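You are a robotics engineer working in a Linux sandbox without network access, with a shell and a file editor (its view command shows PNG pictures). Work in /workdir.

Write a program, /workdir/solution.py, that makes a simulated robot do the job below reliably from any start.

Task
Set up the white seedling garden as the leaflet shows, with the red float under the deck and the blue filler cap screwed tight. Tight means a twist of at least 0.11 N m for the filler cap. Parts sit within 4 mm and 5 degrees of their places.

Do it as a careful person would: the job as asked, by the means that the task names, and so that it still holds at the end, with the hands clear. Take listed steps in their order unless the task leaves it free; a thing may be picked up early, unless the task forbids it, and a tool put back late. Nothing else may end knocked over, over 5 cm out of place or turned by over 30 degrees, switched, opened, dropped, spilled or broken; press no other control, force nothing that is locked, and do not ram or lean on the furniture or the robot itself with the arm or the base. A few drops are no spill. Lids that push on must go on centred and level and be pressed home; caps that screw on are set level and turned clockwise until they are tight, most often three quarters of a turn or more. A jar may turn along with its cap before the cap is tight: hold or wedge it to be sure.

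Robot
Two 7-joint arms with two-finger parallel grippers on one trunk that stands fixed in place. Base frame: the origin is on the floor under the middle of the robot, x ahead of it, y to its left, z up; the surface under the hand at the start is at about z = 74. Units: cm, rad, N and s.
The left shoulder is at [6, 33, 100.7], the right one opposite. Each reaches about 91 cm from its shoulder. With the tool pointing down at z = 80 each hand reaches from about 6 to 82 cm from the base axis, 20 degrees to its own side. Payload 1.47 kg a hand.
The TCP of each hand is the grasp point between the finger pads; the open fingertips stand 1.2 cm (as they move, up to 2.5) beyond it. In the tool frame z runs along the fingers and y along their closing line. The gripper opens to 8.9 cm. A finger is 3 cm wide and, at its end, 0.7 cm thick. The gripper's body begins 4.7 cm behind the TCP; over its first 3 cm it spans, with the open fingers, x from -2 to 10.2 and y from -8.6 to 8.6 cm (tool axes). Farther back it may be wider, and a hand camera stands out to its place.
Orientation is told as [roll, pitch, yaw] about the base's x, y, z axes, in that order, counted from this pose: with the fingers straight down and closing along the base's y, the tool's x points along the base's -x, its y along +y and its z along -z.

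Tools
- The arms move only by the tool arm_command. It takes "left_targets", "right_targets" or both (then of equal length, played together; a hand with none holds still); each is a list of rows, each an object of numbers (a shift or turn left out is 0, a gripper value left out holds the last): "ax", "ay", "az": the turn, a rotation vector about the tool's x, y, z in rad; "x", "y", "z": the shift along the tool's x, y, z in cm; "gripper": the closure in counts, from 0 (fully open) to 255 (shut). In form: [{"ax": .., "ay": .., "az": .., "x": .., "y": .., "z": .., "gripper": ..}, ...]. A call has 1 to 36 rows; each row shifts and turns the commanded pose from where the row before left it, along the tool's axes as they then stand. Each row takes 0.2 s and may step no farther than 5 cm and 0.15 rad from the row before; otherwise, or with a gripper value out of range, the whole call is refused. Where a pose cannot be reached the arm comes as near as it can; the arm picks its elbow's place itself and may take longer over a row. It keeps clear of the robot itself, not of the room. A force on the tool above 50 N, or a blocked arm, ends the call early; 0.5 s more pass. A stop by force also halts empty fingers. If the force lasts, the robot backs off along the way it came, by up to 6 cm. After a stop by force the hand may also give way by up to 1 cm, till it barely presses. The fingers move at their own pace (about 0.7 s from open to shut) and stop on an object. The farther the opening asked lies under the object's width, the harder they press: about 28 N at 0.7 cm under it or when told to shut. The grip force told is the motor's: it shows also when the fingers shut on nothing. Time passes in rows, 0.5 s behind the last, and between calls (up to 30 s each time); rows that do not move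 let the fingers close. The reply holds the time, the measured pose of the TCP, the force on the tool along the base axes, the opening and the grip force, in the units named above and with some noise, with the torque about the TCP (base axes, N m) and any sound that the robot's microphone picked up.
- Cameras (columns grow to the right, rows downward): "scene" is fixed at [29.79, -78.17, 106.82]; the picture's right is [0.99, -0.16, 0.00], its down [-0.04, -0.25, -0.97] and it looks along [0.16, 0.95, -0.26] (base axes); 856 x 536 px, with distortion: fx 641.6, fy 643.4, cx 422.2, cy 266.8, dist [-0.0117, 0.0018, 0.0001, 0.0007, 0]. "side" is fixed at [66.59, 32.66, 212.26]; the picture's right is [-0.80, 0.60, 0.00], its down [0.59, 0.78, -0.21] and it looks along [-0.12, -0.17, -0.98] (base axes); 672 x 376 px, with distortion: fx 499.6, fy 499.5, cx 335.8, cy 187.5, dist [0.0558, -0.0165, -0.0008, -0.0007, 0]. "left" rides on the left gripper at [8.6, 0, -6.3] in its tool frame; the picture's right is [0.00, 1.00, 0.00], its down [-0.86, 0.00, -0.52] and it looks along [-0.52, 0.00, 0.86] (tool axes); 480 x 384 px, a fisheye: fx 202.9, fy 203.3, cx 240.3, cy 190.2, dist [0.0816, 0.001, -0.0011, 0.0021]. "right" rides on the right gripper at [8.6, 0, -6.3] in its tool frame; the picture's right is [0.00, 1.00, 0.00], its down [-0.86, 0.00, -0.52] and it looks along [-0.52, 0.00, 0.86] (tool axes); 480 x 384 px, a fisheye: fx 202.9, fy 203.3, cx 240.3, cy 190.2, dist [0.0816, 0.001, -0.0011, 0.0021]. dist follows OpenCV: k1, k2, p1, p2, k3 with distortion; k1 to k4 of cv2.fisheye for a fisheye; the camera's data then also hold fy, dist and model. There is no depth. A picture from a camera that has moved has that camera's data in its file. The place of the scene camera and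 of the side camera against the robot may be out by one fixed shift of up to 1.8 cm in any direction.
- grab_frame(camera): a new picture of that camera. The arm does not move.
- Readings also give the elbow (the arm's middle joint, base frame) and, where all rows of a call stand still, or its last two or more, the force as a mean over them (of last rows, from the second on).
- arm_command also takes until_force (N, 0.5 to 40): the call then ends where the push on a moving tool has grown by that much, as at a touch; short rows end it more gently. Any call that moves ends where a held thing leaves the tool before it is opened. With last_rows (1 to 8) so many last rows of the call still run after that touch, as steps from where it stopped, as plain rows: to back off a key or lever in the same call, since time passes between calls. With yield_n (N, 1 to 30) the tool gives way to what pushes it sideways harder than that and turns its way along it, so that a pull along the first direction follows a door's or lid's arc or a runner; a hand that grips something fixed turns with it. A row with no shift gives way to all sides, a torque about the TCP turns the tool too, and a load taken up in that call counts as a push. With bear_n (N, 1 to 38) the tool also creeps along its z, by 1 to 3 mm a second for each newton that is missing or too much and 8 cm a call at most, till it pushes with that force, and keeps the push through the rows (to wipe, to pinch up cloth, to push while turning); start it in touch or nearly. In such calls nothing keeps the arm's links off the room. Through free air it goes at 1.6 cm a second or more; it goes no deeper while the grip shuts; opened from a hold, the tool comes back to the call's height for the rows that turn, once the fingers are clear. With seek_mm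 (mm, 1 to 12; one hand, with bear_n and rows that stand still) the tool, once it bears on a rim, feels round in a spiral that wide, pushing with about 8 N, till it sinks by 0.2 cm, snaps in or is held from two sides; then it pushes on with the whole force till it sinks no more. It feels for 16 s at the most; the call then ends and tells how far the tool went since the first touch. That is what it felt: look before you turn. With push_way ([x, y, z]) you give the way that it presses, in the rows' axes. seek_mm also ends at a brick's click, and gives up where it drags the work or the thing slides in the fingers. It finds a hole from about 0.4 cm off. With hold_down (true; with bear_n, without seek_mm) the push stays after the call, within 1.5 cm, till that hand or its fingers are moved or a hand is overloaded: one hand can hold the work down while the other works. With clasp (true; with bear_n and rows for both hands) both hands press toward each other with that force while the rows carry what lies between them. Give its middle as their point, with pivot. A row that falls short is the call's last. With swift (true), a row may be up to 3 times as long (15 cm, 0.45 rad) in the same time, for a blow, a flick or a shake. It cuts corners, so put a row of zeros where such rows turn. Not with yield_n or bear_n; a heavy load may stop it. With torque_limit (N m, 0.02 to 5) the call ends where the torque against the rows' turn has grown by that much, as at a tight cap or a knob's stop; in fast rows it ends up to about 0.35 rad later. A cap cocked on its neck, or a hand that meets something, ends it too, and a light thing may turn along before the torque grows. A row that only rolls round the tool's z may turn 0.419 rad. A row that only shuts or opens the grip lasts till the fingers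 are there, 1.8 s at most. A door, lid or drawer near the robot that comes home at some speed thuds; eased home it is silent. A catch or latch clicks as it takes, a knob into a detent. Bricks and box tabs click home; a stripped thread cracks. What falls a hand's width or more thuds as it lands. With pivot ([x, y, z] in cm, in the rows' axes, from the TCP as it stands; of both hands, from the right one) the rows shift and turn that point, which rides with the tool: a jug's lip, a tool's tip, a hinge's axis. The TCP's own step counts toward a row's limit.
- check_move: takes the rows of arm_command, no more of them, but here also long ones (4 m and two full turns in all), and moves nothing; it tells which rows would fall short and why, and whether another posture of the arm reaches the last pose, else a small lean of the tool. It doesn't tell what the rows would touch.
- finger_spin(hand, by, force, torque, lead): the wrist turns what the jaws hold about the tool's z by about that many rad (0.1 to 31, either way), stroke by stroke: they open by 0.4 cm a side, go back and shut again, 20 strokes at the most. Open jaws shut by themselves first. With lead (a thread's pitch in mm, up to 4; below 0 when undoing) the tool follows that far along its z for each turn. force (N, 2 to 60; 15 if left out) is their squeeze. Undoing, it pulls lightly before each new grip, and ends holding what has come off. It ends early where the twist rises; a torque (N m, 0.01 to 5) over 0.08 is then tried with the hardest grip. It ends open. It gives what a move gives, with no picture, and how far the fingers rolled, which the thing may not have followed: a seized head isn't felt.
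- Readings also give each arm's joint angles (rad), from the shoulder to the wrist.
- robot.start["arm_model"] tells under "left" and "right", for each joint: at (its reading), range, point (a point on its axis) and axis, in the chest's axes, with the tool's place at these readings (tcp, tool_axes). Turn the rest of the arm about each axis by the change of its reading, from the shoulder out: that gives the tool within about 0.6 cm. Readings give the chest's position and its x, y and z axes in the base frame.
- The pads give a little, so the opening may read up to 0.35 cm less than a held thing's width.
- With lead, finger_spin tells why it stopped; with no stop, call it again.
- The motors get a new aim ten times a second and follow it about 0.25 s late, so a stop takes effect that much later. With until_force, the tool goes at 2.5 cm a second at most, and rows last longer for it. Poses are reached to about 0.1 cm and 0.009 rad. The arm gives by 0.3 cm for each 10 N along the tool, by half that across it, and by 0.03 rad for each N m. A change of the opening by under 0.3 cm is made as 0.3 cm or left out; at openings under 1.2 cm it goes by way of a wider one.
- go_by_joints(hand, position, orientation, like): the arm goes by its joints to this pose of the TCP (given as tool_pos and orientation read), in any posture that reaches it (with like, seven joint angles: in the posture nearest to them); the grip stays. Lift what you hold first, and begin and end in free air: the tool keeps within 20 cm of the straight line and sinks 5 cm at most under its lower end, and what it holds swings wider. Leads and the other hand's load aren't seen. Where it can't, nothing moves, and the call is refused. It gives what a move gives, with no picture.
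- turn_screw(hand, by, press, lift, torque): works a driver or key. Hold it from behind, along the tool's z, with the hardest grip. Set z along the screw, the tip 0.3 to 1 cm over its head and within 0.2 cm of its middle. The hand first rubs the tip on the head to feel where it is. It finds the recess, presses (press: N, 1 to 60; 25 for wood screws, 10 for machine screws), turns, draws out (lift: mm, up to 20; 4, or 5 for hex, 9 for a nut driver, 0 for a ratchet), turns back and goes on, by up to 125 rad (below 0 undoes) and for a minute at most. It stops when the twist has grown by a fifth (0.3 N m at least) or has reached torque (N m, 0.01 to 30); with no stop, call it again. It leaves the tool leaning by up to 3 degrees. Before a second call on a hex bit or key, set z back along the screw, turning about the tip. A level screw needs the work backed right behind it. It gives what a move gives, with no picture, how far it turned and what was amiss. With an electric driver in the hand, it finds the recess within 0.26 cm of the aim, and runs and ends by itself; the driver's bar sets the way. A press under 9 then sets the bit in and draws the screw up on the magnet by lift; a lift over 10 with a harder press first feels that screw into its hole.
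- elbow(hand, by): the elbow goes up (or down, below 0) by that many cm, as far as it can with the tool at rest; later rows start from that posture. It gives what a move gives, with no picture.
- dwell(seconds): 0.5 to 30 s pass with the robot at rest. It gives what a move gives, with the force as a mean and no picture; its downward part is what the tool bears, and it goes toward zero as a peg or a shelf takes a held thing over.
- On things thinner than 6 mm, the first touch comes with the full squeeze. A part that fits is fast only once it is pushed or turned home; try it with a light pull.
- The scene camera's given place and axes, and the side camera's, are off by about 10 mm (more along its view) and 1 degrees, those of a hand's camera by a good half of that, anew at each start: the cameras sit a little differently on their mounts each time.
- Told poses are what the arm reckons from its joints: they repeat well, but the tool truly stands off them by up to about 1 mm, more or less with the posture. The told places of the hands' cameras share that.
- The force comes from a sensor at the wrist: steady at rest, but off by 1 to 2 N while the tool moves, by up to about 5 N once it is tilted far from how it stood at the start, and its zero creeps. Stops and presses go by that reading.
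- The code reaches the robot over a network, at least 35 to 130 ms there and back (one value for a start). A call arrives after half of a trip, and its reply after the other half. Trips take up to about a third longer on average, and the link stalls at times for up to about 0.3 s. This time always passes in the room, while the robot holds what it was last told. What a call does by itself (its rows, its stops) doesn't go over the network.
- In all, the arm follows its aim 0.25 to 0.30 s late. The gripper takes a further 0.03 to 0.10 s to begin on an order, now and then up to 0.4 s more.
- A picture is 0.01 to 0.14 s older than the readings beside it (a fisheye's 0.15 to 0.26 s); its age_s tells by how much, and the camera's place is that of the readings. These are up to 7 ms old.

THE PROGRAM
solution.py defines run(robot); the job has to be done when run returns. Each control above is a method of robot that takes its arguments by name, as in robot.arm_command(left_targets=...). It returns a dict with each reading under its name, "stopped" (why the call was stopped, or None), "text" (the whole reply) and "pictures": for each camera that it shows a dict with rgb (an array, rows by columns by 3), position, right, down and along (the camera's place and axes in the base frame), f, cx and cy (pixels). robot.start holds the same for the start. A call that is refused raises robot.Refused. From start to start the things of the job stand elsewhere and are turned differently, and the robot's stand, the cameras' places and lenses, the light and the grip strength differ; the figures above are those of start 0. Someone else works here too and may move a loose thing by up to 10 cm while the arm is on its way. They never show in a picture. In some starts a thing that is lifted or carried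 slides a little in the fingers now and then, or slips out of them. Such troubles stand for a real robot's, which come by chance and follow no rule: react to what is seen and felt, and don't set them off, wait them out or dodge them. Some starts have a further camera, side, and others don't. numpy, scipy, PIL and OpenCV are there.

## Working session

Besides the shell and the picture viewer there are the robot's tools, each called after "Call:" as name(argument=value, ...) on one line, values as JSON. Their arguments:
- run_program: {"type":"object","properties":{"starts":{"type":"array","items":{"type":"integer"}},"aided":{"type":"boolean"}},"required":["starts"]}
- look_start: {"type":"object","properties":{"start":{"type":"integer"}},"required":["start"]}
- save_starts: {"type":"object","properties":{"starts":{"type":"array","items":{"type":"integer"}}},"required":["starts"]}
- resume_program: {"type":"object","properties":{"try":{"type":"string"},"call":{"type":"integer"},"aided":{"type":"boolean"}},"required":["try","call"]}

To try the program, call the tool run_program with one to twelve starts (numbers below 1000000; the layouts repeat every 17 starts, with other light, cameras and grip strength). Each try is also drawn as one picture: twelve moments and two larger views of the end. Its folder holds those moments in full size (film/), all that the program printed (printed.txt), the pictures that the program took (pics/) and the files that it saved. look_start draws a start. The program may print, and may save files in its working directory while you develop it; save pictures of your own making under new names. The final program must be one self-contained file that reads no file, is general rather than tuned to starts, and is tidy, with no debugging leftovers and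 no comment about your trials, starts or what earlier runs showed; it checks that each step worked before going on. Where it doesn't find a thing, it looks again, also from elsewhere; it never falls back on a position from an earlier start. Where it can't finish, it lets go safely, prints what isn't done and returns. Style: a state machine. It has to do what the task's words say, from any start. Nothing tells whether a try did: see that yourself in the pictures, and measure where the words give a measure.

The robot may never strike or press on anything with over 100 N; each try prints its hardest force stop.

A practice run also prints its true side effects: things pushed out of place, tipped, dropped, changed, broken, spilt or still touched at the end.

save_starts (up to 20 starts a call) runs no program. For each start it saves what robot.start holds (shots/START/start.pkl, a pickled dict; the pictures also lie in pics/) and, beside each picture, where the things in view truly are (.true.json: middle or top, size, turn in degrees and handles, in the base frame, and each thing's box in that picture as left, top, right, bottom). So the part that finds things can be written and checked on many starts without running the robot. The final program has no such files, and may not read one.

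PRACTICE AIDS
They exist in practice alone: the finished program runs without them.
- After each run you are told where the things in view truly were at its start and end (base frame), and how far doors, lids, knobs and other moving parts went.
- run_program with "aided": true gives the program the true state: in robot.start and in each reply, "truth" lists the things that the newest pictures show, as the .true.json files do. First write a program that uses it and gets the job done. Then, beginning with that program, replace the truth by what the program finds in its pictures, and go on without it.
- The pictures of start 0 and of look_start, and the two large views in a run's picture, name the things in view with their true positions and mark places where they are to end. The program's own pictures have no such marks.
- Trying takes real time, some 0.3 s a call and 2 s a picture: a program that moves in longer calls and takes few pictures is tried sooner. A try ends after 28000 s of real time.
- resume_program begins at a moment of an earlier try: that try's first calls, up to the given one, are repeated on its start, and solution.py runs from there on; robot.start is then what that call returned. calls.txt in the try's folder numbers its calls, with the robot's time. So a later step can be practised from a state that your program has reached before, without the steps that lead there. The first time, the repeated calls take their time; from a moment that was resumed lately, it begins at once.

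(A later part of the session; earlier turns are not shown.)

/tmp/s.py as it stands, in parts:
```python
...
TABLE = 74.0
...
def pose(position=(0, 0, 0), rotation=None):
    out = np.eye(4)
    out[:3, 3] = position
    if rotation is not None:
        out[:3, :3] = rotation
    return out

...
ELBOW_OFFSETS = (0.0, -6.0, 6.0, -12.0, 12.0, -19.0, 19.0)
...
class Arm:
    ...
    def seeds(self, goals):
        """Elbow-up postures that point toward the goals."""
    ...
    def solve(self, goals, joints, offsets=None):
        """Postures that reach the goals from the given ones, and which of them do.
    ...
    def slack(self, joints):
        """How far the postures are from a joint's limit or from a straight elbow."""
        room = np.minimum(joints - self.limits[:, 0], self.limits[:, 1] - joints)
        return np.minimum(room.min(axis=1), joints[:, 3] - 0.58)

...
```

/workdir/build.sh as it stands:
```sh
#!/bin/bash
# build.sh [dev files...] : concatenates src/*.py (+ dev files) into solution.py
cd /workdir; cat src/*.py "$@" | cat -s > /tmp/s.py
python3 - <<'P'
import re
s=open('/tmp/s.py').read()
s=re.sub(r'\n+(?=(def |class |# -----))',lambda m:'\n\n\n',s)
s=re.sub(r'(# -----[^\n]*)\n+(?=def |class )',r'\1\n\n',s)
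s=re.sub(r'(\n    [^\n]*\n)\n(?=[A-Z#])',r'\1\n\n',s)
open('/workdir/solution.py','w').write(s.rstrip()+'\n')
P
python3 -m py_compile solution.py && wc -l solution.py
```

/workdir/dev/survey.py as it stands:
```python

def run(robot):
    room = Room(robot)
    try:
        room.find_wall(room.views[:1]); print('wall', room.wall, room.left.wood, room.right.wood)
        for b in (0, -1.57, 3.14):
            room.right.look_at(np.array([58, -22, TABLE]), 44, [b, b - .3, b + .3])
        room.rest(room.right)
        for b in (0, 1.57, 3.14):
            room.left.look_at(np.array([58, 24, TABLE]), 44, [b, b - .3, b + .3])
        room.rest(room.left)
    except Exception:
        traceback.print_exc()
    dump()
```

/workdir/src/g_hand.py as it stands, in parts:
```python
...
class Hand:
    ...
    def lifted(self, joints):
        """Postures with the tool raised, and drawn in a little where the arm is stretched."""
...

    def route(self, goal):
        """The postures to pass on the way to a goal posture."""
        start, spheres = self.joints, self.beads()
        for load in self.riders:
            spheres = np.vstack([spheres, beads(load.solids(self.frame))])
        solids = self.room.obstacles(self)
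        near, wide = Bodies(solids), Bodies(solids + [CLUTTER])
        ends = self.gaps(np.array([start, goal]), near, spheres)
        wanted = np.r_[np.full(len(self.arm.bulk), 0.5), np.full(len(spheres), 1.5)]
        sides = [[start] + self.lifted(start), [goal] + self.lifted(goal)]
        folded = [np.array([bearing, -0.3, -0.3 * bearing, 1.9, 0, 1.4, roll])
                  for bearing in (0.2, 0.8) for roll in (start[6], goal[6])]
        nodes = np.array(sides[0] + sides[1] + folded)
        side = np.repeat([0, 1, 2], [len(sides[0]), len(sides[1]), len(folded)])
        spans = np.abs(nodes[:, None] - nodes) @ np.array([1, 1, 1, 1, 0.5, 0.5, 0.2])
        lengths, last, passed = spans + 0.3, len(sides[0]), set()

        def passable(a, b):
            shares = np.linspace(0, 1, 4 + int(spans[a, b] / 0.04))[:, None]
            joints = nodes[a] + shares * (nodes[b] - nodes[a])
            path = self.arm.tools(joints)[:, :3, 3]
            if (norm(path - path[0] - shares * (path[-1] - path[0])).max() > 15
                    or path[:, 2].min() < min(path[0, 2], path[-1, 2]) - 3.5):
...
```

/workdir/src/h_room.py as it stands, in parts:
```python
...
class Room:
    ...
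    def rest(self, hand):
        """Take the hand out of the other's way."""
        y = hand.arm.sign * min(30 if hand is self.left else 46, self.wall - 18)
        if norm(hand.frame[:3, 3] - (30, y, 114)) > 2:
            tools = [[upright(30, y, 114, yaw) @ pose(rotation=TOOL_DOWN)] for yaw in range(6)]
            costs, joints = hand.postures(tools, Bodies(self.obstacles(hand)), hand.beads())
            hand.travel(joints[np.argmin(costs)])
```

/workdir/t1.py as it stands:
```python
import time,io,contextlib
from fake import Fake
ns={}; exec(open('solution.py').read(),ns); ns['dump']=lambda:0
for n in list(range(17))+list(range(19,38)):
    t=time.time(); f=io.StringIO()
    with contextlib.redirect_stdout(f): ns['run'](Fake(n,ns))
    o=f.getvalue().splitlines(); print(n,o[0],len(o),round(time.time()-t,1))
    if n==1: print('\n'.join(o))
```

```bash
cd /workdir && python3 - <<'E'
s=open('src/g_hand.py').read()
old=s[s.index("        wanted = np.r_["):s.index("        spans = np.abs(nodes")]
new='''        wanted = np.r_[np.zeros(len(self.arm.bulk)), np.full(len(spheres), 1.5)]
        sides = [[start] + self.lifted(start), [goal] + self.lifted(goal), self.detours(start, goal)]
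        nodes = np.vstack(sides)
        side = np.repeat([0, 1, 2], [len(postures) for postures in sides])
'''
s=s.replace(old,new)
s=s.replace('''    def route(self, goal):''','''    def detours(self, start, goal):
        """High postures between two others, with the elbow in all its places."""
        middle = self.arm.tools((start + goal)[None] / 2)[0]
        spots = [(*middle[:2, 3], middle[2, 3] + 8), (42, 20 * self.arm.sign, TABLE + 40)]
        tools = np.repeat([pose(spot, middle[:3, :3]) for spot in spots], len(ELBOW_OFFSETS), 0)
        joints, good = self.arm.solve(tools, self.arm.seeds(tools), np.tile(ELBOW_OFFSETS, 2))
        joints[:, 6] = (start[6] + goal[6]) / 2
        return joints

    def route(self, goal):''')
s=s.replace("joints, good = self.arm.solve(tools, self.arm.seeds(tools), np.tile(ELBOW_OFFSETS, 2))\n        joints[:, 6] = (start[6] + goal[6]) / 2\n        return joints","joints, _ = self.arm.solve(tools, self.arm.seeds(tools), np.tile(ELBOW_OFFSETS, 2))\n        joints[:, 6] = (start[6] + goal[6]) / 2\n        return joints[self.arm.slack(joints) > 0.12]")
open('src/g_hand.py','w').write(s)
s=open('src/h_room.py').read()
s=s.replace("y = hand.arm.sign * min(30 if hand is self.left else 46, self.wall - 18)","y = min(32, self.wall - 22) if hand is self.left else -46")
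open('src/h_room.py','w').write(s)
E
./build.sh dev/log.py dev/survey.py && python3 t1.py 2>&1 | grep -v '^[0-9]* wall.* 9 0' | tail -30
```

```text
989 solution.py
wall 49.5 [0.26 0.36 1.44] [0.23 0.34 1.45]
  go right [ 44.33 -17.77 105.26] q [ 0.38 -0.23  0.    2.04 -0.    1.33 -2.46] dq 0.00 dp 0.00 0.0s 
  go right [ 53.76  -8.33 105.26] q [ 0.48  0.2  -0.    1.54 -0.01  1.4  -1.39] dq 0.00 dp 0.00 0.0s 
  go right [ 63.86 -20.2  107.83] q [ 0.21  0.2   0.    1.55  0.02  1.15 -0.09] dq 0.00 dp 0.00 0.0s 
  go right [ 30. -46. 114.] q [-0.5  -0.65  0.    2.11  0.    1.68 -0.36] dq 0.00 dp 0.00 0.0s 
  go left [ 44.33  19.77 105.26] q [-0.41 -0.33  0.64  2.06  0.2   1.35 -2.68] dq 0.00 dp 0.00 0.0s 
  go left [ 53.76  10.33 105.26] q [ 0.45  0.17 -0.    1.58 -0.01  1.39 -1.42] dq 0.00 dp 0.00 0.0s 
  go left [ 63.85  22.18 107.83] q [ 0.17  0.18  0.01  1.57  0.03  1.15 -0.14] dq 0.00 dp 0.00 0.0s 
  go left [ 30.   27.5 114. ] q [-0.1  -0.75  0.18  2.15  0.12  1.73 -0.09] dq 0.00 dp 0.00 0.0s 
36 wall 48.0 [0.26 0.36 1.42] [0.25 0.34 1.47] 10 0.6
```

Call:
run_program(starts=[51,52,53,54,55,56,57,58,59,60,61,62])

```text
start 51: the program ran to its end; ended at 24 s after 20 calls; force stops 0; side effects: none; picture: runs/007_start51/film.png
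truly, at the start (base frame, cm): garden tank middle [57.1, -2.5, 77.5], turned 82.0 degrees; level float middle [35.6, -22.7, 78.1], turned -84.0 degrees; garden deck middle [33.3, -1.2, 75.1], turned -85.0 degrees; net cup middle [55.5, 36.4, 76.5], turned -81.0 degrees; seedling plug middle [31.8, 20.7, 76.6], turned -78.0 degrees; clear dome middle [39.5, 22.6, 76.3], turned 67.0 degrees; kale marker middle [47.8, -28.1, 77.5], turned -93.0 degrees; net cup middle [49.4, 26.0, 76.5], turned 179.0 degrees; seedling plug middle [62.0, 40.7, 76.6], turned 84.0 degrees; clear dome middle [62.8, 34.4, 76.3], turned 95.0 degrees; basil marker middle [52.8, -28.4, 77.5], turned -93.0 degrees; net cup middle [57.2, 26.1, 76.5], turned -52.0 degrees; seedling plug middle [71.7, 27.9, 76.6], turned 22.0 degrees; clear dome middle [59.0, 48.3, 76.3], turned 87.0 degrees; chard marker middle [42.9, -27.9, 77.5], turned -93.0 degrees; lamp post middle [59.6, -26.0, 83.5], turned -93.0 degrees
truly, at the end (base frame, cm): garden tank middle [57.1, -2.5, 77.5], turned 82.0 degrees; level float middle [35.6, -22.7, 78.1], turned -84.0 degrees; garden deck middle [33.3, -1.2, 75.1], turned -85.0 degrees; net cup middle [55.5, 36.4, 76.5], turned -81.0 degrees; seedling plug middle [31.8, 20.7, 76.6], turned -78.0 degrees; clear dome middle [39.5, 22.6, 76.3], turned 67.0 degrees; kale marker middle [47.8, -28.1, 77.5], turned -93.0 degrees; net cup middle [49.4, 26.0, 76.5], turned 179.0 degrees; seedling plug middle [62.0, 40.7, 76.6], turned 84.0 degrees; clear dome middle [62.8, 34.4, 76.3], turned 95.0 degrees; basil marker middle [52.8, -28.4, 77.5], turned -93.0 degrees; net cup middle [57.2, 26.1, 76.5], turned -52.0 degrees; seedling plug middle [71.7, 27.9, 76.6],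 turned 22.0 degrees; clear dome middle [59.0, 48.3, 76.3], turned 87.0 degrees; chard marker middle [42.9, -27.9, 77.5], turned -93.0 degrees; lamp post middle [59.6, -26.0, 83.5], turned -93.0 degrees
wall 58.5 [0.27 0.38 1.32] [0.27 0.38 1.43]
  go right [ 44.33 -17.77 105.26] q [ 0.38 -0.23  0.    2.04 -0.01  1.33 -2.46] dq 0.00 dp 0.03 1.3s 
  go right [ 53.76  -8.33 105.26] q [ 0.41  0.21  0.07  1.54 -0.02  1.4  -1.38] dq 0.07 dp 0.02 2.3s 
  go right [ 63.86 -20.2  107.83] q [ 0.23  0.2  -0.02  1.55  0.03  1.15 -0.1 ] dq 0.02 dp 0.04 2.5s 
  go right [ 30. -46. 114.] q [-0.47 -0.65 -0.02  2.11 -0.01  1.68 -0.35] dq 0.02 dp 0.03 2.1s 
  go left [ 44.33  19.77 105.26] q [ 0.34 -0.25 -0.    2.06 -0.    1.33 -2.51] dq 0.01 dp 0.07 2.2s 
  go left [ 53.76  10.33 105.26] q [ 0.37  0.17  0.09  1.59 -0.02  1.38 -1.41] dq 0.09 dp 0.00 2.3s 
  go left [ 63.85  22.18 107.83] q [ 0.17  0.18 -0.    1.57  0.04  1.15 -0.14] dq 0.01 dp 0.05 2.5s 
  go left [ 30.  32. 114.] q [ 0.06 -0.76 -0.01  2.17 -0.01  1.72 -0.09] dq 0.02 dp 0.03 2.1s

start 52: the program ran to its end; ended at 23 s after 20 calls; force stops 0; side effects: none; picture: runs/007_start52/film.png
truly, at the start (base frame, cm): garden tank middle [63.3, -11.5, 77.5], turned -89.0 degrees; level float middle [38.7, -28.8, 78.1], turned 73.0 degrees; garden deck middle [39.5, -10.0, 75.1], turned -90.0 degrees; net cup middle [37.3, 21.5, 76.5], turned -102.0 degrees; seedling plug middle [38.4, 12.4, 76.6], turned 114.0 degrees; clear dome middle [38.7, 37.7, 76.3], turned -8.0 degrees; kale marker middle [52.6, -38.5, 77.5], turned -86.0 degrees; net cup middle [57.5, 26.4, 76.5], turned -126.0 degrees; seedling plug middle [32.2, 9.4, 76.6], turned -176.0 degrees; clear dome middle [45.9, 27.5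, 76.3], turned 3.0 degrees; basil marker middle [57.6, -38.2, 77.5], turned -86.0 degrees; net cup middle [60.2, 13.4, 76.5], turned -74.0 degrees; seedling plug middle [68.3, 40.6, 76.6], turned 67.0 degrees; clear dome middle [51.6, 15.1, 76.3], turned 12.0 degrees; chard marker middle [47.7, -38.8, 77.5], turned -86.0 degrees; lamp post middle [64.1, -35.1, 83.5], turned -86.0 degrees
truly, at the end (base frame, cm): garden tank middle [63.3, -11.5, 77.5], turned -89.0 degrees; level float middle [38.7, -28.8, 78.1], turned 73.0 degrees; garden deck middle [39.5, -10.0, 75.1], turned -90.0 degrees; net cup middle [37.3, 21.5, 76.5], turned -102.0 degrees; seedling plug middle [38.4, 12.4, 76.6], turned 114.0 degrees; clear dome middle [38.7, 37.7, 76.3], turned -8.0 degrees; kale marker middle [52.6, -38.5, 77.5], turned -86.0 degrees; net cup middle [57.5, 26.4, 76.5], turned -126.0 degrees; seedling plug middle [32.2, 9.4, 76.6], turned -176.0 degrees; clear dome middle [45.9, 27.5, 76.3], turned 3.0 degrees; basil marker middle [57.6, -38.2, 77.5], turned -86.0 degrees; net cup middle [60.2, 13.4, 76.5], turned -74.0 degrees; seedling plug middle [68.3, 40.6, 76.6], turned 67.0 degrees; clear dome middle [51.6, 15.1, 76.3], turned 12.0 degrees; chard marker middle [47.7, -38.8, 77.5], turned -86.0 degrees; lamp post middle [64.1, -35.1, 83.5], turned -86.0 degrees
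wall 50.0 [0.28 0.38 1.41] [0.26 0.39 1.45]
  go right [ 44.33 -17.77 105.26] q [ 0.39 -0.23 -0.    2.04 -0.01  1.33 -2.46] dq 0.01 dp 0.06 2.1s 
  go right [ 53.76  -8.33 105.26] q [ 0.42  0.21  0.07  1.54 -0.02  1.4  -1.38] dq 0.07 dp 0.04 2.1s 
  go right [ 63.86 -20.2  107.83] q [ 0.21  0.2   0.    1.55  0.02  1.16 -0.1 ] dq 0.01 dp 0.11 2.3s 
  go right [ 30. -46. 114.] q [-0.47 -0.65 -0.01  2.11 -0.01  1.68 -0.35] dq 0.02 dp 0.06 1.8s 
  go left [ 44.33  19.77 105.26] q [ 0.35 -0.26 -0.01  2.06 -0.    1.33 -2.51] dq 0.01 dp 0.06 1.3s 
  go left [ 53.76  10.33 105.26] q [ 0.38  0.18  0.08  1.58 -0.02  1.39 -1.42] dq 0.08 dp 0.09 2.1s 
  go left [ 63.85  22.18 107.83] q [ 0.19  0.18 -0.02  1.58  0.04  1.14 -0.14] dq 0.02 dp 0.04 2.5s 
  go left [ 30.  28. 114.] q [-0.09 -0.76  0.16  2.16  0.12  1.73 -0.1 ] dq 0.02 dp 0.05 2.0s

start 53: the program ran to its end; ended at 23 s after 20 calls; force stops 0; side effects: none; picture: runs/007_start53/film.png
truly, at the start (base frame, cm): garden tank middle [68.7, -10.6, 77.5], turned -93.0 degrees; level float middle [49.9, -27.3, 78.1], turned 56.0 degrees; garden deck middle [45.8, -7.7, 75.1], turned -89.0 degrees; net cup middle [78.5, 36.0, 76.5], turned 84.0 degrees; seedling plug middle [44.4, 29.0, 76.6], turned -170.0 degrees; clear dome middle [63.4, 19.8, 76.3], turned 75.0 degrees; kale marker middle [52.6, -35.9, 77.5], turned -91.0 degrees; net cup middle [41.3, 37.7, 76.5], turned 55.0 degrees; seedling plug middle [70.3, 16.9, 76.6], turned 82.0 degrees; clear dome middle [80.4, 13.5, 76.3], turned 56.0 degrees; basil marker middle [57.6, -35.9, 77.5], turned -91.0 degrees; net cup middle [49.1, 15.6, 76.5], turned -176.0 degrees; seedling plug middle [56.2, 26.5, 76.6], turned 116.0 degrees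; clear dome middle [55.3, 38.6, 76.3], turned 84.0 degrees; chard marker middle [47.6, -35.8, 77.5], turned -91.0 degrees; lamp post middle [64.2, -33.3, 83.5], turned -91.0 degrees
truly, at the end (base frame, cm): garden tank middle [68.7, -10.6, 77.5], turned -93.0 degrees; level float middle [49.9, -27.3, 78.1], turned 56.0 degrees; garden deck middle [45.8, -7.7, 75.1], turned -89.0 degrees; net cup middle [78.5, 36.0, 76.5], turned 84.0 degrees; seedling plug middle [44.4, 29.0, 76.6], turned -170.0 degrees; clear dome middle [63.4, 19.8, 76.3], turned 75.0 degrees; kale marker middle [52.6, -35.9, 77.5], turned -91.0 degrees; net cup middle [41.3, 37.7, 76.5], turned 55.0 degrees; seedling plug middle [70.3, 16.9, 76.6], turned 82.0 degrees; clear dome middle [80.4, 13.5, 76.3], turned 56.0 degrees; basil marker middle [57.6, -35.9, 77.5], turned -91.0 degrees; net cup middle [49.1, 15.6, 76.5], turned -176.0 degrees; seedling plug middle [56.2, 26.5, 76.6], turned 116.0 degrees; clear dome middle [55.3, 38.6, 76.3], turned 84.0 degrees; chard marker middle [47.6, -35.8, 77.5], turned -91.0 degrees; lamp post middle [64.2, -33.3, 83.5], turned -91.0 degrees
wall 48.5 [0.24 0.36 1.35] [0.25 0.38 1.42]
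  go right [ 44.33 -17.77 105.26] q [ 0.38 -0.23  0.    2.04 -0.    1.33 -2.46] dq 0.00 dp 0.06 1.6s 
  go right [ 53.76  -8.33 105.26] q [ 0.42  0.21  0.07  1.54 -0.02  1.4  -1.38] dq 0.07 dp 0.06 2.1s 
  go right [ 63.86 -20.2  107.83] q [ 0.23  0.2  -0.03  1.55  0.03  1.15 -0.1 ] dq 0.03 dp 0.05 2.4s 
  go right [ 30. -46. 114.] q [-0.47 -0.65 -0.02  2.11 -0.01  1.68 -0.35] dq 0.02 dp 0.10 1.9s 
  go left [ 44.33  19.77 105.26] q [-0.35 -0.31  0.59  2.06  0.17  1.35 -2.66] dq 0.06 dp 0.08 1.7s 
  go left [ 53.76  10.33 105.26] q [ 0.42  0.17  0.02  1.59 -0.01  1.38 -1.43] dq 0.02 dp 0.05 2.3s 
  go left [ 63.85  22.18 107.83] q [ 0.23  0.18 -0.07  1.57  0.05  1.15 -0.15] dq 0.07 dp 0.06 2.4s 
  go left [ 30.   26.5 114. ] q [-0.05 -0.75  0.17  2.15  0.12  1.72 -0.04] dq 0.01 dp 0.07 1.9s

start 54: the program ran to its end; ended at 25 s after 20 calls; force stops 0; side effects: none; picture: runs/007_start54/film.png
truly, at the start (base frame, cm): garden tank middle [67.4, -6.4, 77.5], turned -98.0 degrees; level float middle [43.9, -24.7, 78.1], turned 142.0 degrees; garden deck middle [42.6, -2.8, 75.1], turned -91.0 degrees; net cup middle [46.6, 18.3, 76.5], turned -80.0 degrees; seedling plug middle [47.7, 30.0, 76.6], turned -159.0 degrees; clear dome middle [44.0, 41.7, 76.3], turned 122.0 degrees; kale marker middle [56.0, -34.5, 77.5], turned -92.0 degrees; net cup middle [40.0, 29.0, 76.5], turned 166.0 degrees; seedling plug middle [62.2, 30.2, 76.6], turned -37.0 degrees; clear dome middle [55.5, 45.7, 76.3], turned -114.0 degrees; basil marker middle [61.0, -34.6, 77.5], turned -92.0 degrees; net cup middle [64.7, 20.0, 76.5], turned -91.0 degrees; seedling plug middle [75.8, 25.6, 76.6], turned 69.0 degrees; clear dome middle [82.6, 34.4, 76.3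], turned 125.0 degrees; chard marker middle [51.0, -34.4, 77.5], turned -92.0 degrees; lamp post middle [67.6, -32.1, 83.5], turned -92.0 degrees
truly, at the end (base frame, cm): garden tank middle [67.4, -6.4, 77.5], turned -98.0 degrees; level float middle [43.9, -24.7, 78.1], turned 142.0 degrees; garden deck middle [42.6, -2.8, 75.1], turned -91.0 degrees; net cup middle [46.6, 18.3, 76.5], turned -80.0 degrees; seedling plug middle [47.7, 30.0, 76.6], turned -159.0 degrees; clear dome middle [44.0, 41.7, 76.3], turned 122.0 degrees; kale marker middle [56.0, -34.5, 77.5], turned -92.0 degrees; net cup middle [40.0, 29.0, 76.5], turned 166.0 degrees; seedling plug middle [62.2, 30.2, 76.6], turned -37.0 degrees; clear dome middle [55.5, 45.7, 76.3], turned -114.0 degrees; basil marker middle [61.0, -34.6, 77.5], turned -92.0 degrees; net cup middle [64.7, 20.0, 76.5], turned -91.0 degrees; seedling plug middle [75.8, 25.6, 76.6], turned 69.0 degrees; clear dome middle [82.6, 34.4, 76.3], turned 125.0 degrees; chard marker middle [51.0, -34.4, 77.5], turned -92.0 degrees; lamp post middle [67.6, -32.1, 83.5], turned -92.0 degrees
wall 53.5 [0.24 0.34 1.36] [0.27 0.37 1.41]
  go right [ 44.33 -17.77 105.26] q [ 0.38 -0.23 -0.    2.04 -0.    1.33 -2.46] dq 0.00 dp 0.02 1.8s 
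  go right [ 53.76  -8.33 105.26] q [ 0.42  0.21  0.07  1.54 -0.02  1.4  -1.38] dq 0.07 dp 0.05 2.4s 
  go right [ 63.86 -20.2  107.83] q [ 0.22  0.2  -0.01  1.55  0.03  1.15 -0.1 ] dq 0.02 dp 0.01 2.6s 
  go right [ 30. -46. 114.] q [-0.47 -0.65 -0.01  2.11 -0.01  1.68 -0.34] dq 0.03 dp 0.12 2.9s 
  go left [ 44.33  19.77 105.26] q [ 0.35 -0.26 -0.02  2.06 -0.    1.33 -2.5 ] dq 0.02 dp 0.04 1.5s 
  go left [ 53.76  10.33 105.26] q [ 0.38  0.17  0.07  1.58 -0.02  1.39 -1.42] dq 0.07 dp 0.07 2.3s 
  go left [ 63.85  22.18 107.83] q [ 0.19  0.18 -0.01  1.58  0.04  1.14 -0.14] dq 0.02 dp 0.07 2.6s 
  go left [ 30.   31.5 114. ] q [ 0.07 -0.76 -0.01  2.17 -0.    1.72 -0.07] dq 0.01 dp 0.09 2.2s

start 55: the program ran to its end; ended at 22 s after 20 calls; force stops 0; side effects: none; picture: runs/007_start55/film.png
truly, at the start (base frame, cm): garden tank middle [62.9, 3.7, 77.5], turned -84.0 degrees; level float middle [34.9, -14.2, 78.1], turned 172.0 degrees; garden deck middle [38.8, 7.3, 75.1], turned -91.0 degrees; net cup middle [43.2, 28.5, 76.5], turned -95.0 degrees; seedling plug middle [48.7, 37.7, 76.6], turned 138.0 degrees; clear dome middle [34.6, 33.7, 76.3], turned 69.0 degrees; kale marker middle [52.9, -21.5, 77.5], turned -94.0 degrees; net cup middle [57.5, 31.0, 76.5], turned -61.0 degrees; seedling plug middle [70.3, 31.3, 76.6], turned -143.0 degrees; clear dome middle [76.3, 42.7, 76.3], turned 78.0 degrees; basil marker middle [57.9, -21.8, 77.5], turned -94.0 degrees; net cup middle [49.9, 48.8, 76.5], turned -36.0 degrees; seedling plug middle [61.9, 39.8, 76.6], turned 109.0 degrees; clear dome middle [36.4, 53.1, 76.3], turned -147.0 degrees; chard marker middle [47.9, -21.2, 77.5], turned -94.0 degrees; lamp post middle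 [64.7, -19.5, 83.5], turned -94.0 degrees
truly, at the end (base frame, cm): garden tank middle [62.9, 3.7, 77.5], turned -84.0 degrees; level float middle [34.9, -14.2, 78.1], turned 172.0 degrees; garden deck middle [38.8, 7.3, 75.1], turned -91.0 degrees; net cup middle [43.2, 28.5, 76.5], turned -95.0 degrees; seedling plug middle [48.7, 37.7, 76.6], turned 138.0 degrees; clear dome middle [34.6, 33.7, 76.3], turned 69.0 degrees; kale marker middle [52.9, -21.5, 77.5], turned -94.0 degrees; net cup middle [57.5, 31.0, 76.5], turned -61.0 degrees; seedling plug middle [70.3, 31.3, 76.6], turned -143.0 degrees; clear dome middle [76.3, 42.7, 76.3], turned 78.0 degrees; basil marker middle [57.9, -21.8, 77.5], turned -94.0 degrees; net cup middle [49.9, 48.8, 76.5], turned -36.0 degrees; seedling plug middle [61.9, 39.8, 76.6], turned 109.0 degrees; clear dome middle [36.4, 53.1, 76.3], turned -147.0 degrees; chard marker middle [47.9, -21.2, 77.5], turned -94.0 degrees; lamp post middle [64.7, -19.5, 83.5], turned -94.0 degrees
wall 64.0 [0.27 0.39 1.35] [0.28 0.41 1.4 ]
  go right [ 44.33 -17.77 105.26] q [ 0.41 -0.23 -0.02  2.04 -0.01  1.33 -2.46] dq 0.02 dp 0.09 1.3s 
  go right [ 53.76  -8.33 105.26] q [ 0.43  0.21  0.05  1.54 -0.01  1.4  -1.39] dq 0.05 dp 0.07 2.1s 
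  go right [ 63.86 -20.2  107.83] q [ 0.23  0.2  -0.02  1.55  0.02  1.15 -0.09] dq 0.02 dp 0.06 2.4s 
  go right [ 30. -46. 114.] q [-0.47 -0.65 -0.02  2.11 -0.01  1.68 -0.34] dq 0.03 dp 0.03 2.0s 
  go left [ 44.33  19.77 105.26] q [ 0.34 -0.26 -0.01  2.06 -0.01  1.33 -2.5 ] dq 0.00 dp 0.05 1.8s 
  go left [ 53.76  10.33 105.26] q [ 0.37  0.17  0.08  1.59 -0.02  1.38 -1.42] dq 0.08 dp 0.04 2.1s 
  go left [ 63.85  22.18 107.83] q [ 0.19  0.18 -0.02  1.57  0.04  1.15 -0.14] dq 0.02 dp 0.07 2.3s 
  go left [ 30.  32. 114.] q [ 0.04 -0.76 -0.    2.17  0.    1.73 -0.1 ] dq 0.00 dp 0.04 2.0s

start 56: the program ran to its end; ended at 26 s after 20 calls; force stops 0; side effects: none; picture: runs/007_start56/film.png
truly, at the start (base frame, cm): garden tank middle [66.8, -1.6, 77.5], turned -86.0 degrees; level float middle [45.9, -18.6, 78.1], turned 153.0 degrees; garden deck middle [43.9, 0.1, 75.1], turned -89.0 degrees; net cup middle [42.3, 26.0, 76.5], turned -83.0 degrees; seedling plug middle [58.1, 44.4, 76.6], turned 26.0 degrees; clear dome middle [56.0, 31.0, 76.3], turned -2.0 degrees; kale marker middle [57.3, -28.2, 77.5], turned -82.0 degrees; net cup middle [52.2, 21.6, 76.5], turned -67.0 degrees; seedling plug middle [41.7, 37.8, 76.6], turned -113.0 degrees; clear dome middle [66.4, 38.7, 76.3], turned 50.0 degrees; basil marker middle [62.3, -27.5, 77.5], turned -82.0 degrees; net cup middle [70.2, 22.8, 76.5], turned 50.0 degrees; seedling plug middle [44.3, 51.2, 76.6], turned 32.0 degrees; clear dome middle [84.5, 36.1, 76.3], turned -87.0 degrees; chard marker middle [52.4, -28.9, 77.5], turned -82.0 degrees; lamp post middle [68.4, -23.9, 83.5], turned -82.0 degrees
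truly, at the end (base frame, cm): garden tank middle [66.8, -1.6, 77.5], turned -86.0 degrees; level float middle [45.9, -18.6, 78.1], turned 153.0 degrees; garden deck middle [43.9, 0.1, 75.1], turned -89.0 degrees; net cup middle [42.3, 26.0, 76.5], turned -83.0 degrees; seedling plug middle [58.1, 44.4, 76.6], turned 26.0 degrees; clear dome middle [56.0, 31.0, 76.3], turned -2.0 degrees; kale marker middle [57.3, -28.2, 77.5], turned -82.0 degrees; net cup middle [52.2, 21.6, 76.5], turned -67.0 degrees; seedling plug middle [41.7, 37.8, 76.6], turned -113.0 degrees; clear dome middle [66.4, 38.7, 76.3], turned 50.0 degrees; basil marker middle [62.3, -27.5, 77.5], turned -82.0 degrees; net cup middle [70.2, 22.8, 76.5], turned 50.0 degrees; seedling plug middle [44.3, 51.2, 76.6], turned 32.0 degrees; clear dome middle [84.5, 36.1, 76.3], turned -87.0 degrees; chard marker middle [52.4, -28.9, 77.5], turned -82.0 degrees; lamp post middle [68.4, -23.9, 83.5], turned -82.0 degrees
wall 59.5 [0.23 0.38 1.4 ] [0.25 0.38 1.44]
  go right [ 44.33 -17.77 105.26] q [ 0.35 -0.23  0.03  2.04  0.    1.33 -2.46] dq 0.03 dp 0.14 2.1s 
  go right [ 53.76  -8.33 105.26] q [ 0.5   0.21 -0.02  1.54 -0.    1.4  -1.4 ] dq 0.02 dp 0.01 3.0s 
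  go right [ 63.86 -20.2  107.83] q [ 0.2   0.2   0.01  1.55  0.03  1.15 -0.1 ] dq 0.01 dp 0.08 2.4s 
  go right [ 30. -46. 114.] q [-0.47 -0.65 -0.01  2.11 -0.01  1.68 -0.34] dq 0.02 dp 0.07 2.9s 
  go left [ 44.33  19.77 105.26] q [ 0.34 -0.25 -0.    2.06 -0.01  1.33 -2.5 ] dq 0.00 dp 0.02 1.5s 
  go left [ 53.76  10.33 105.26] q [ 0.37  0.17  0.09  1.58 -0.02  1.39 -1.41] dq 0.09 dp 0.04 2.3s 
  go left [ 63.85  22.18 107.83] q [ 0.17  0.18  0.    1.57  0.03  1.15 -0.13] dq 0.00 dp 0.01 2.4s 
  go left [ 30.  32. 114.] q [ 0.04 -0.75 -0.    2.17  0.    1.73 -0.1 ] dq 0.00 dp 0.04 2.2s

start 57: the program ran to its end; ended at 30 s after 20 calls; force stops 0; side effects: none; picture: runs/007_start57/film.png
truly, at the start (base frame, cm): garden tank middle [73.3, 4.7, 77.5], turned -90.0 degrees; level float middle [45.2, -14.5, 78.1], turned -16.0 degrees; garden deck middle [50.7, 5.1, 75.1], turned -83.0 degrees; net cup middle [49.5, 33.4, 76.5], turned -163.0 degrees; seedling plug middle [52.9, 56.2, 76.6], turned -163.0 degrees; clear dome middle [65.2, 38.3, 76.3], turned -80.0 degrees; kale marker middle [59.3, -20.4, 77.5], turned -92.0 degrees; net cup middle [84.1, 43.3, 76.5], turned -158.0 degrees; seedling plug middle [73.4, 36.9, 76.6], turned -158.0 degrees; clear dome middle [53.3, 24.9, 76.3], turned 7.0 degrees; basil marker middle [64.3, -20.5, 77.5], turned -92.0 degrees; net cup middle [74.3, 27.4, 76.5], turned 96.0 degrees; seedling plug middle [64.8, 31.2, 76.6], turned -88.0 degrees; clear dome middle [54.6, 46.1, 76.3], turned 119.0 degrees; chard marker middle [54.3, -20.2, 77.5], turned -92.0 degrees; lamp post middle [71.0, -18.0, 83.5], turned -92.0 degrees
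truly, at the end (base frame, cm): garden tank middle [73.3, 4.7, 77.5], turned -90.0 degrees; level float middle [45.2, -14.5, 78.1], turned -16.0 degrees; garden deck middle [50.7, 5.1, 75.1], turned -83.0 degrees; net cup middle [49.5, 33.4, 76.5], turned -163.0 degrees; seedling plug middle [52.9, 56.2, 76.6], turned -163.0 degrees; clear dome middle [65.2, 38.3, 76.3], turned -80.0 degrees; kale marker middle [59.3, -20.4, 77.5], turned -92.0 degrees; net cup middle [84.1, 43.3, 76.5], turned -158.0 degrees; seedling plug middle [73.4, 36.9, 76.6], turned -158.0 degrees; clear dome middle [53.3, 24.9, 76.3], turned 7.0 degrees; basil marker middle [64.3, -20.5, 77.5], turned -92.0 degrees; net cup middle [74.3, 27.4, 76.5], turned 96.0 degrees; seedling plug middle [64.8, 31.2, 76.6], turned -88.0 degrees; clear dome middle [54.6, 46.1, 76.3], turned 119.0 degrees; chard marker middle [54.3, -20.2, 77.5], turned -92.0 degrees; lamp post middle [71.0, -18.0, 83.5], turned -92.0 degrees
wall 63.5 [0.24 0.39 1.37] [0.27 0.41 1.37]
  go right [ 44.33 -17.77 105.26] q [ 0.39 -0.23 -0.01  2.04 -0.01  1.33 -2.46] dq 0.01 dp 0.09 2.0s 
  go right [ 53.76  -8.33 105.26] q [ 0.42  0.21  0.07  1.54 -0.02  1.4  -1.38] dq 0.06 dp 0.03 3.0s 
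  go right [ 63.86 -20.2  107.83] q [ 0.24  0.2  -0.04  1.55  0.03  1.15 -0.1 ] dq 0.04 dp 0.06 2.5s 
  go right [ 30. -46. 114.] q [-0.47 -0.65 -0.01  2.11 -0.01  1.68 -0.34] dq 0.02 dp 0.09 2.1s 
  go left [ 44.33  19.77 105.26] q [ 0.29 -0.26  0.04  2.06  0.    1.33 -2.51] dq 0.04 dp 0.07 6.9s 
  go left [ 53.76  10.33 105.26] q [ 0.44  0.17  0.01  1.58 -0.01  1.39 -1.43] dq 0.01 dp 0.04 2.3s 
  go left [ 63.85  22.18 107.83] q [ 0.23  0.18 -0.06  1.57  0.05  1.15 -0.15] dq 0.06 dp 0.07 2.4s 
  go left [ 30.  32. 114.] q [ 0.06 -0.76 -0.01  2.17 -0.01  1.73 -0.09] dq 0.02 dp 0.01 2.2s

start 58: the program ran to its end; ended at 23 s after 20 calls; force stops 0; side effects: none; picture: runs/007_start58/film.png
truly, at the start (base frame, cm): garden tank middle [51.8, -9.8, 77.5], turned -86.0 degrees; level float middle [32.2, -36.8, 78.1], turned -26.0 degrees; garden deck middle [28.8, -13.9, 75.1], turned -89.0 degrees; net cup middle [23.2, 21.9, 76.5], turned -30.0 degrees; seedling plug middle [24.2, 7.1, 76.6], turned 22.0 degrees; clear dome middle [32.6, 12.7, 76.3], turned 173.0 degrees; kale marker middle [44.6, -37.8, 77.5], turned -84.0 degrees; net cup middle [47.0, 16.5, 76.5], turned -113.0 degrees; seedling plug middle [76.5, 18.6, 76.6], turned 75.0 degrees; clear dome middle [36.1, 24.0, 76.3], turned 157.0 degrees; basil marker middle [49.6, -37.3, 77.5], turned -84.0 degrees; net cup middle [52.5, 27.4, 76.5], turned 123.0 degrees; seedling plug middle [67.9, 28.3, 76.6], turned 134.0 degrees; clear dome middle [57.6, 35.9, 76.3], turned 8.0 degrees; chard marker middle [39.7, -38.3, 77.5], turned -84.0 degrees; lamp post middle [55.9, -33.9, 83.5], turned -84.0 degrees
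truly, at the end (base frame, cm): garden tank middle [51.8, -9.8, 77.5], turned -86.0 degrees; level float middle [32.2, -36.8, 78.1], turned -26.0 degrees; garden deck middle [28.8, -13.9, 75.1], turned -89.0 degrees; net cup middle [23.2, 21.9, 76.5], turned -30.0 degrees; seedling plug middle [24.2, 7.1, 76.6], turned 22.0 degrees; clear dome middle [32.6, 12.7, 76.3], turned 173.0 degrees; kale marker middle [44.6, -37.8, 77.5], turned -84.0 degrees; net cup middle [47.0, 16.5, 76.5], turned -113.0 degrees; seedling plug middle [76.5, 18.6, 76.6], turned 75.0 degrees; clear dome middle [36.1, 24.0, 76.3], turned 157.0 degrees; basil marker middle [49.6, -37.3, 77.5], turned -84.0 degrees; net cup middle [52.5, 27.4, 76.5], turned 123.0 degrees; seedling plug middle [67.9, 28.3, 76.6], turned 134.0 degrees; clear dome middle [57.6, 35.9, 76.3], turned 8.0 degrees; chard marker middle [39.7, -38.3, 77.5], turned -84.0 degrees; lamp post middle [55.9, -33.9, 83.5], turned -84.0 degrees
wall 50.0 [0.24 0.38 1.4 ] [0.26 0.43 1.39]
  go right [ 44.33 -17.77 105.26] q [ 0.39 -0.23 -0.01  2.04 -0.    1.33 -2.46] dq 0.01 dp 0.05 1.7s 
  go right [ 53.76  -8.33 105.26] q [ 0.42  0.2   0.06  1.55 -0.02  1.39 -1.38] dq 0.06 dp 0.04 2.2s 
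  go right [ 63.86 -20.2  107.83] q [ 0.23  0.19 -0.03  1.55  0.03  1.15 -0.09] dq 0.03 dp 0.05 2.4s 
  go right [ 30. -46. 114.] q [-0.47 -0.64 -0.01  2.11 -0.01  1.68 -0.34] dq 0.02 dp 0.11 2.7s 
  go left [ 44.33  19.77 105.26] q [ 0.36 -0.25 -0.03  2.06 -0.01  1.34 -2.51] dq 0.03 dp 0.07 1.1s 
  go left [ 53.76  10.33 105.26] q [ 0.39  0.17  0.06  1.58 -0.02  1.39 -1.42] dq 0.06 dp 0.08 2.1s 
  go left [ 63.85  22.18 107.83] q [ 0.18  0.18 -0.01  1.57  0.03  1.15 -0.14] dq 0.01 dp 0.06 2.3s 
  go left [ 30.  28. 114.] q [-0.09 -0.76  0.16  2.16  0.12  1.73 -0.1 ] dq 0.02 dp 0.02 2.0s

start 59: the program ran to its end; ended at 23 s after 20 calls; force stops 0; side effects: none; picture: runs/007_start59/film.png
truly, at the start (base frame, cm): garden tank middle [64.6, -6.9, 77.5], turned -91.0 degrees; level float middle [46.4, -31.0, 78.1], turned 65.0 degrees; garden deck middle [42.3, -5.5, 75.1], turned -90.0 degrees; net cup middle [46.4, 18.4, 76.5], turned 6.0 degrees; seedling plug middle [45.0, 25.2, 76.6], turned 8.0 degrees; clear dome middle [42.7, 36.8, 76.3], turned -149.0 degrees; kale marker middle [57.0, -34.5, 77.5], turned -89.0 degrees; net cup middle [62.3, 21.5, 76.5], turned -140.0 degrees; seedling plug middle [39.1, 26.4, 76.6], turned -36.0 degrees; clear dome middle [78.3, 28.5, 76.3], turned 18.0 degrees; basil marker middle [62.0, -34.4, 77.5], turned -89.0 degrees; net cup middle [51.5, 42.6, 76.5], turned -88.0 degrees; seedling plug middle [58.0, 34.1, 76.6], turned 71.0 degrees; clear dome middle [84.3, 37.8, 76.3], turned -96.0 degrees; chard marker middle [52.0, -34.5, 77.5], turned -89.0 degrees; lamp post middle [68.5, -31.5, 83.5], turned -89.0 degrees
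truly, at the end (base frame, cm): garden tank middle [64.6, -6.9, 77.5], turned -91.0 degrees; level float middle [46.4, -31.0, 78.1], turned 65.0 degrees; garden deck middle [42.3, -5.5, 75.1], turned -90.0 degrees; net cup middle [46.4, 18.4, 76.5], turned 6.0 degrees; seedling plug middle [45.0, 25.2, 76.6], turned 8.0 degrees; clear dome middle [42.7, 36.8, 76.3], turned -149.0 degrees; kale marker middle [57.0, -34.5, 77.5], turned -89.0 degrees; net cup middle [62.3, 21.5, 76.5], turned -140.0 degrees; seedling plug middle [39.1, 26.4, 76.6], turned -36.0 degrees; clear dome middle [78.3, 28.5, 76.3], turned 18.0 degrees; basil marker middle [62.0, -34.4, 77.5], turned -89.0 degrees; net cup middle [51.5, 42.6, 76.5], turned -88.0 degrees; seedling plug middle [58.0, 34.1, 76.6], turned 71.0 degrees; clear dome middle [84.3, 37.8, 76.3], turned -96.0 degrees; chard marker middle [52.0, -34.5, 77.5], turned -89.0 degrees; lamp post middle [68.5, -31.5, 83.5], turned -89.0 degrees
wall 54.5 [0.28 0.36 1.4 ] [0.25 0.4  1.43]
  go right [ 44.33 -17.77 105.26] q [ 0.39 -0.23 -0.01  2.04 -0.01  1.33 -2.46] dq 0.01 dp 0.04 1.7s 
  go right [ 53.76  -8.33 105.26] q [ 0.42  0.21  0.06  1.54 -0.02  1.4  -1.38] dq 0.06 dp 0.06 2.2s 
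  go right [ 63.86 -20.2  107.83] q [ 0.23  0.2  -0.03  1.55  0.03  1.15 -0.1 ] dq 0.03 dp 0.05 2.4s 
  go right [ 30. -46. 114.] q [-0.47 -0.65 -0.02  2.11 -0.01  1.68 -0.35] dq 0.03 dp 0.06 2.8s 
  go left [ 44.33  19.77 105.26] q [ 0.35 -0.25 -0.01  2.06 -0.    1.33 -2.5 ] dq 0.01 dp 0.07 1.2s 
  go left [ 53.76  10.33 105.26] q [ 0.38  0.17  0.08  1.58 -0.02  1.38 -1.41] dq 0.08 dp 0.08 2.2s 
  go left [ 63.85  22.18 107.83] q [ 0.18  0.18 -0.01  1.57  0.04  1.15 -0.14] dq 0.01 dp 0.04 2.4s 
  go left [ 30.  32. 114.] q [ 0.05 -0.76 -0.01  2.17 -0.01  1.73 -0.09] dq 0.01 dp 0.05 2.0s

start 60: the program ran to its end; ended at 24 s after 20 calls; force stops 0; side effects: none; picture: runs/007_start60/film.png
truly, at the start (base frame, cm): garden tank middle [56.8, -7.5, 77.5], turned -93.0 degrees; level float middle [30.8, -29.3, 78.1], turned 46.0 degrees; garden deck middle [34.5, -10.0, 75.1], turned -90.0 degrees; net cup middle [28.7, 16.0, 76.5], turned -47.0 degrees; seedling plug middle [32.5, 23.6, 76.6], turned -145.0 degrees; clear dome middle [47.9, 22.6, 76.3], turned -111.0 degrees; kale marker middle [49.0, -37.7, 77.5], turned -90.0 degrees; net cup middle [45.5, 14.0, 76.5], turned -90.0 degrees; seedling plug middle [37.1, 14.1, 76.6], turned -168.0 degrees; clear dome middle [47.8, 39.3, 76.3], turned -32.0 degrees; basil marker middle [54.0, -37.8, 77.5], turned -90.0 degrees; net cup middle [73.6, 33.3, 76.5], turned -16.0 degrees; seedling plug middle [55.4, 36.3, 76.6], turned -73.0 degrees; clear dome middle [58.0, 17.2, 76.3], turned 90.0 degrees; chard marker middle [44.0, -37.7, 77.5], turned -90.0 degrees; lamp post middle [60.6, -35.1, 83.5], turned -90.0 degrees
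truly, at the end (base frame, cm): garden tank middle [56.8, -7.5, 77.5], turned -93.0 degrees; level float middle [30.8, -29.3, 78.1], turned 46.0 degrees; garden deck middle [34.5, -10.0, 75.1], turned -90.0 degrees; net cup middle [28.7, 16.0, 76.5], turned -47.0 degrees; seedling plug middle [32.5, 23.6, 76.6], turned -145.0 degrees; clear dome middle [47.9, 22.6, 76.3], turned -111.0 degrees; kale marker middle [49.0, -37.7, 77.5], turned -90.0 degrees; net cup middle [45.5, 14.0, 76.5], turned -90.0 degrees; seedling plug middle [37.1, 14.1, 76.6], turned -168.0 degrees; clear dome middle [47.8, 39.3, 76.3], turned -32.0 degrees; basil marker middle [54.0, -37.8, 77.5], turned -90.0 degrees; net cup middle [73.6, 33.3, 76.5], turned -16.0 degrees; seedling plug middle [55.4, 36.3, 76.6], turned -73.0 degrees; clear dome middle [58.0, 17.2, 76.3], turned 90.0 degrees; chard marker middle [44.0, -37.7, 77.5], turned -90.0 degrees; lamp post middle [60.6, -35.1, 83.5], turned -90.0 degrees
wall 49.5 [0.24 0.31 1.42] [0.29 0.39 1.47]
  go right [ 44.33 -17.77 105.26] q [ 0.39 -0.23 -0.01  2.04 -0.01  1.33 -2.46] dq 0.01 dp 0.07 2.1s 
  go right [ 53.76  -8.33 105.26] q [ 0.43  0.21  0.06  1.54 -0.02  1.4  -1.38] dq 0.06 dp 0.04 2.1s 
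  go right [ 63.86 -20.2  107.83] q [ 0.25  0.2  -0.05  1.55  0.04  1.15 -0.1 ] dq 0.05 dp 0.02 2.4s 
  go right [ 30. -46. 114.] q [-0.47 -0.64 -0.01  2.11 -0.01  1.68 -0.34] dq 0.02 dp 0.12 2.7s 
  go left [ 44.33  19.77 105.26] q [-0.35 -0.31  0.59  2.06  0.17  1.35 -2.67] dq 0.06 dp 0.05 1.7s 
  go left [ 53.76  10.33 105.26] q [ 0.41  0.17  0.05  1.59 -0.02  1.38 -1.42] dq 0.05 dp 0.03 2.3s 
  go left [ 63.85  22.18 107.83] q [ 0.21  0.19 -0.04  1.56  0.04  1.15 -0.14] dq 0.04 dp 0.09 2.4s 
  go left [ 30.   27.5 114. ] q [-0.08 -0.76  0.17  2.16  0.12  1.73 -0.08] dq 0.02 dp 0.09 2.0s

start 61: the program ran to its end; ended at 24 s after 20 calls; force stops 0; side effects: none; picture: runs/007_start61/film.png
truly, at the start (base frame, cm): garden tank middle [63.3, -11.2, 77.5], turned -84.0 degrees; level float middle [39.1, -40.2, 78.1], turned 135.0 degrees; garden deck middle [38.7, -7.1, 75.1], turned -89.0 degrees; net cup middle [35.3, 16.5, 76.5], turned 53.0 degrees; seedling plug middle [44.0, 14.4, 76.6], turned -88.0 degrees; clear dome middle [39.0, 36.0, 76.3], turned 127.0 degrees; kale marker middle [52.9, -38.5, 77.5], turned -80.0 degrees; net cup middle [49.1, 26.0, 76.5], turned -172.0 degrees; seedling plug middle [50.0, 33.7, 76.6], turned -68.0 degrees; clear dome middle [75.5, 34.4, 76.3], turned -46.0 degrees; basil marker middle [57.8, -37.6, 77.5], turned -80.0 degrees; net cup middle [58.0, 16.6, 76.5], turned 5.0 degrees; seedling plug middle [67.5, 21.0, 76.6], turned -15.0 degrees; clear dome middle [62.5, 28.3, 76.3], turned 39.0 degrees; chard marker middle [47.9, -39.4, 77.5], turned -80.0 degrees; lamp post middle [63.8, -33.8, 83.5], turned -80.0 degrees
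truly, at the end (base frame, cm): garden tank middle [63.3, -11.2, 77.5], turned -84.0 degrees; level float middle [39.1, -40.2, 78.1], turned 135.0 degrees; garden deck middle [38.7, -7.1, 75.1], turned -89.0 degrees; net cup middle [35.3, 16.5, 76.5], turned 53.0 degrees; seedling plug middle [44.0, 14.4, 76.6], turned -88.0 degrees; clear dome middle [39.0, 36.0, 76.3], turned 127.0 degrees; kale marker middle [52.9, -38.5, 77.5], turned -80.0 degrees; net cup middle [49.1, 26.0, 76.5], turned -172.0 degrees; seedling plug middle [50.0, 33.7, 76.6], turned -68.0 degrees; clear dome middle [75.5, 34.4, 76.3], turned -46.0 degrees; basil marker middle [57.8, -37.6, 77.5], turned -80.0 degrees; net cup middle [58.0, 16.6, 76.5], turned 5.0 degrees; seedling plug middle [67.5, 21.0, 76.6], turned -15.0 degrees; clear dome middle [62.5, 28.3, 76.3], turned 39.0 degrees; chard marker middle [47.9, -39.4, 77.5], turned -80.0 degrees; lamp post middle [63.8, -33.8, 83.5], turned -80.0 degrees
wall 50.0 [0.24 0.36 1.4 ] [0.3  0.41 1.46]
  go right [ 44.33 -17.77 105.26] q [ 0.39 -0.23 -0.    2.04 -0.01  1.33 -2.46] dq 0.01 dp 0.04 1.7s 
  go right [ 53.76  -8.33 105.26] q [ 0.42  0.2   0.07  1.54 -0.01  1.4  -1.39] dq 0.07 dp 0.02 2.2s 
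  go right [ 63.86 -20.2  107.83] q [ 0.23  0.19 -0.02  1.56  0.03  1.15 -0.1 ] dq 0.03 dp 0.08 2.5s 
  go right [ 30. -46. 114.] q [-0.47 -0.65 -0.02  2.11 -0.01  1.68 -0.34] dq 0.03 dp 0.10 2.0s 
  go left [ 44.33  19.77 105.26] q [ 0.34 -0.25 -0.    2.06 -0.01  1.33 -2.5 ] dq 0.01 dp 0.05 1.3s 
  go left [ 53.76  10.33 105.26] q [ 0.37  0.17  0.09  1.58 -0.02  1.39 -1.42] dq 0.09 dp 0.03 2.2s 
  go left [ 63.85  22.18 107.83] q [ 0.18  0.19 -0.01  1.56  0.04  1.15 -0.14] dq 0.01 dp 0.10 2.5s 
  go left [ 30.  28. 114.] q [-0.1  -0.76  0.17  2.16  0.11  1.73 -0.1 ] dq 0.02 dp 0.05 2.1s

start 62: the program ran to its end; ended at 25 s after 20 calls; force stops 0; side effects: none; picture: runs/007_start62/film.png
truly, at the start (base frame, cm): garden tank middle [68.5, 5.6, 77.5], turned -85.0 degrees; level float middle [47.8, -23.5, 78.1], turned -86.0 degrees; garden deck middle [44.0, 0.1, 75.1], turned 88.0 degrees; net cup middle [70.9, 29.7, 76.5], turned -70.0 degrees; seedling plug middle [65.7, 44.9, 76.6], turned 165.0 degrees; clear dome middle [51.2, 44.1, 76.3], turned 73.0 degrees; kale marker middle [58.6, -22.1, 77.5], turned -85.0 degrees; net cup middle [42.6, 28.0, 76.5], turned -80.0 degrees; seedling plug middle [44.4, 20.9, 76.6], turned -165.0 degrees; clear dome middle [41.3, 40.3, 76.3], turned 61.0 degrees; basil marker middle [63.6, -21.7, 77.5], turned -85.0 degrees; net cup middle [72.4, 52.9, 76.5], turned 92.0 degrees; seedling plug middle [52.6, 32.2, 76.6], turned 17.0 degrees; clear dome middle [57.6, 52.4, 76.3], turned 107.0 degrees; chard marker middle [53.6, -22.6, 77.5], turned -85.0 degrees; lamp post middle [69.9, -18.5, 83.5], turned -85.0 degrees
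truly, at the end (base frame, cm): garden tank middle [68.5, 5.6, 77.5], turned -85.0 degrees; level float middle [47.8, -23.5, 78.1], turned -86.0 degrees; garden deck middle [44.0, 0.1, 75.1], turned 88.0 degrees; net cup middle [70.9, 29.7, 76.5], turned -70.0 degrees; seedling plug middle [65.7, 44.9, 76.6], turned 165.0 degrees; clear dome middle [51.2, 44.1, 76.3], turned 73.0 degrees; kale marker middle [58.6, -22.1, 77.5], turned -85.0 degrees; net cup middle [42.6, 28.0, 76.5], turned -80.0 degrees; seedling plug middle [44.4, 20.9, 76.6], turned -165.0 degrees; clear dome middle [41.3, 40.3, 76.3], turned 61.0 degrees; basil marker middle [63.6, -21.7, 77.5], turned -85.0 degrees; net cup middle [72.4, 52.9, 76.5], turned 92.0 degrees; seedling plug middle [52.6, 32.2, 76.6], turned 17.0 degrees; clear dome middle [57.6, 52.4, 76.3], turned 107.0 degrees; chard marker middle [53.6, -22.6, 77.5], turned -85.0 degrees; lamp post middle [69.9, -18.5, 83.5], turned -85.0 degrees
wall 63.0 [0.27 0.36 1.41] [0.3  0.36 1.4 ]
  go right [ 44.33 -17.77 105.26] q [ 0.39 -0.23 -0.    2.04 -0.    1.32 -2.46] dq 0.01 dp 0.10 2.0s 
  go right [ 53.76  -8.33 105.26] q [ 0.42  0.2   0.07  1.55 -0.02  1.39 -1.38] dq 0.07 dp 0.07 3.0s 
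  go right [ 63.86 -20.2  107.83] q [ 0.21  0.19 -0.    1.56  0.03  1.15 -0.1 ] dq 0.01 dp 0.07 2.6s 
  go right [ 30. -46. 114.] q [-0.48 -0.65 -0.01  2.11 -0.01  1.68 -0.35] dq 0.02 dp 0.02 2.0s 
  go left [ 44.33  19.77 105.26] q [ 0.34 -0.25 -0.01  2.06 -0.01  1.33 -2.5 ] dq 0.01 dp 0.05 2.1s 
  go left [ 53.76  10.33 105.26] q [ 0.38  0.17  0.08  1.58 -0.02  1.39 -1.41] dq 0.08 dp 0.03 2.2s 
  go left [ 63.85  22.18 107.83] q [ 0.19  0.18 -0.01  1.58  0.04  1.14 -0.14] dq 0.02 dp 0.06 2.4s 
  go left [ 30.  32. 114.] q [ 0.06 -0.76 -0.01  2.17 -0.01  1.72 -0.09] dq 0.02 dp 0.04 2.0s
```

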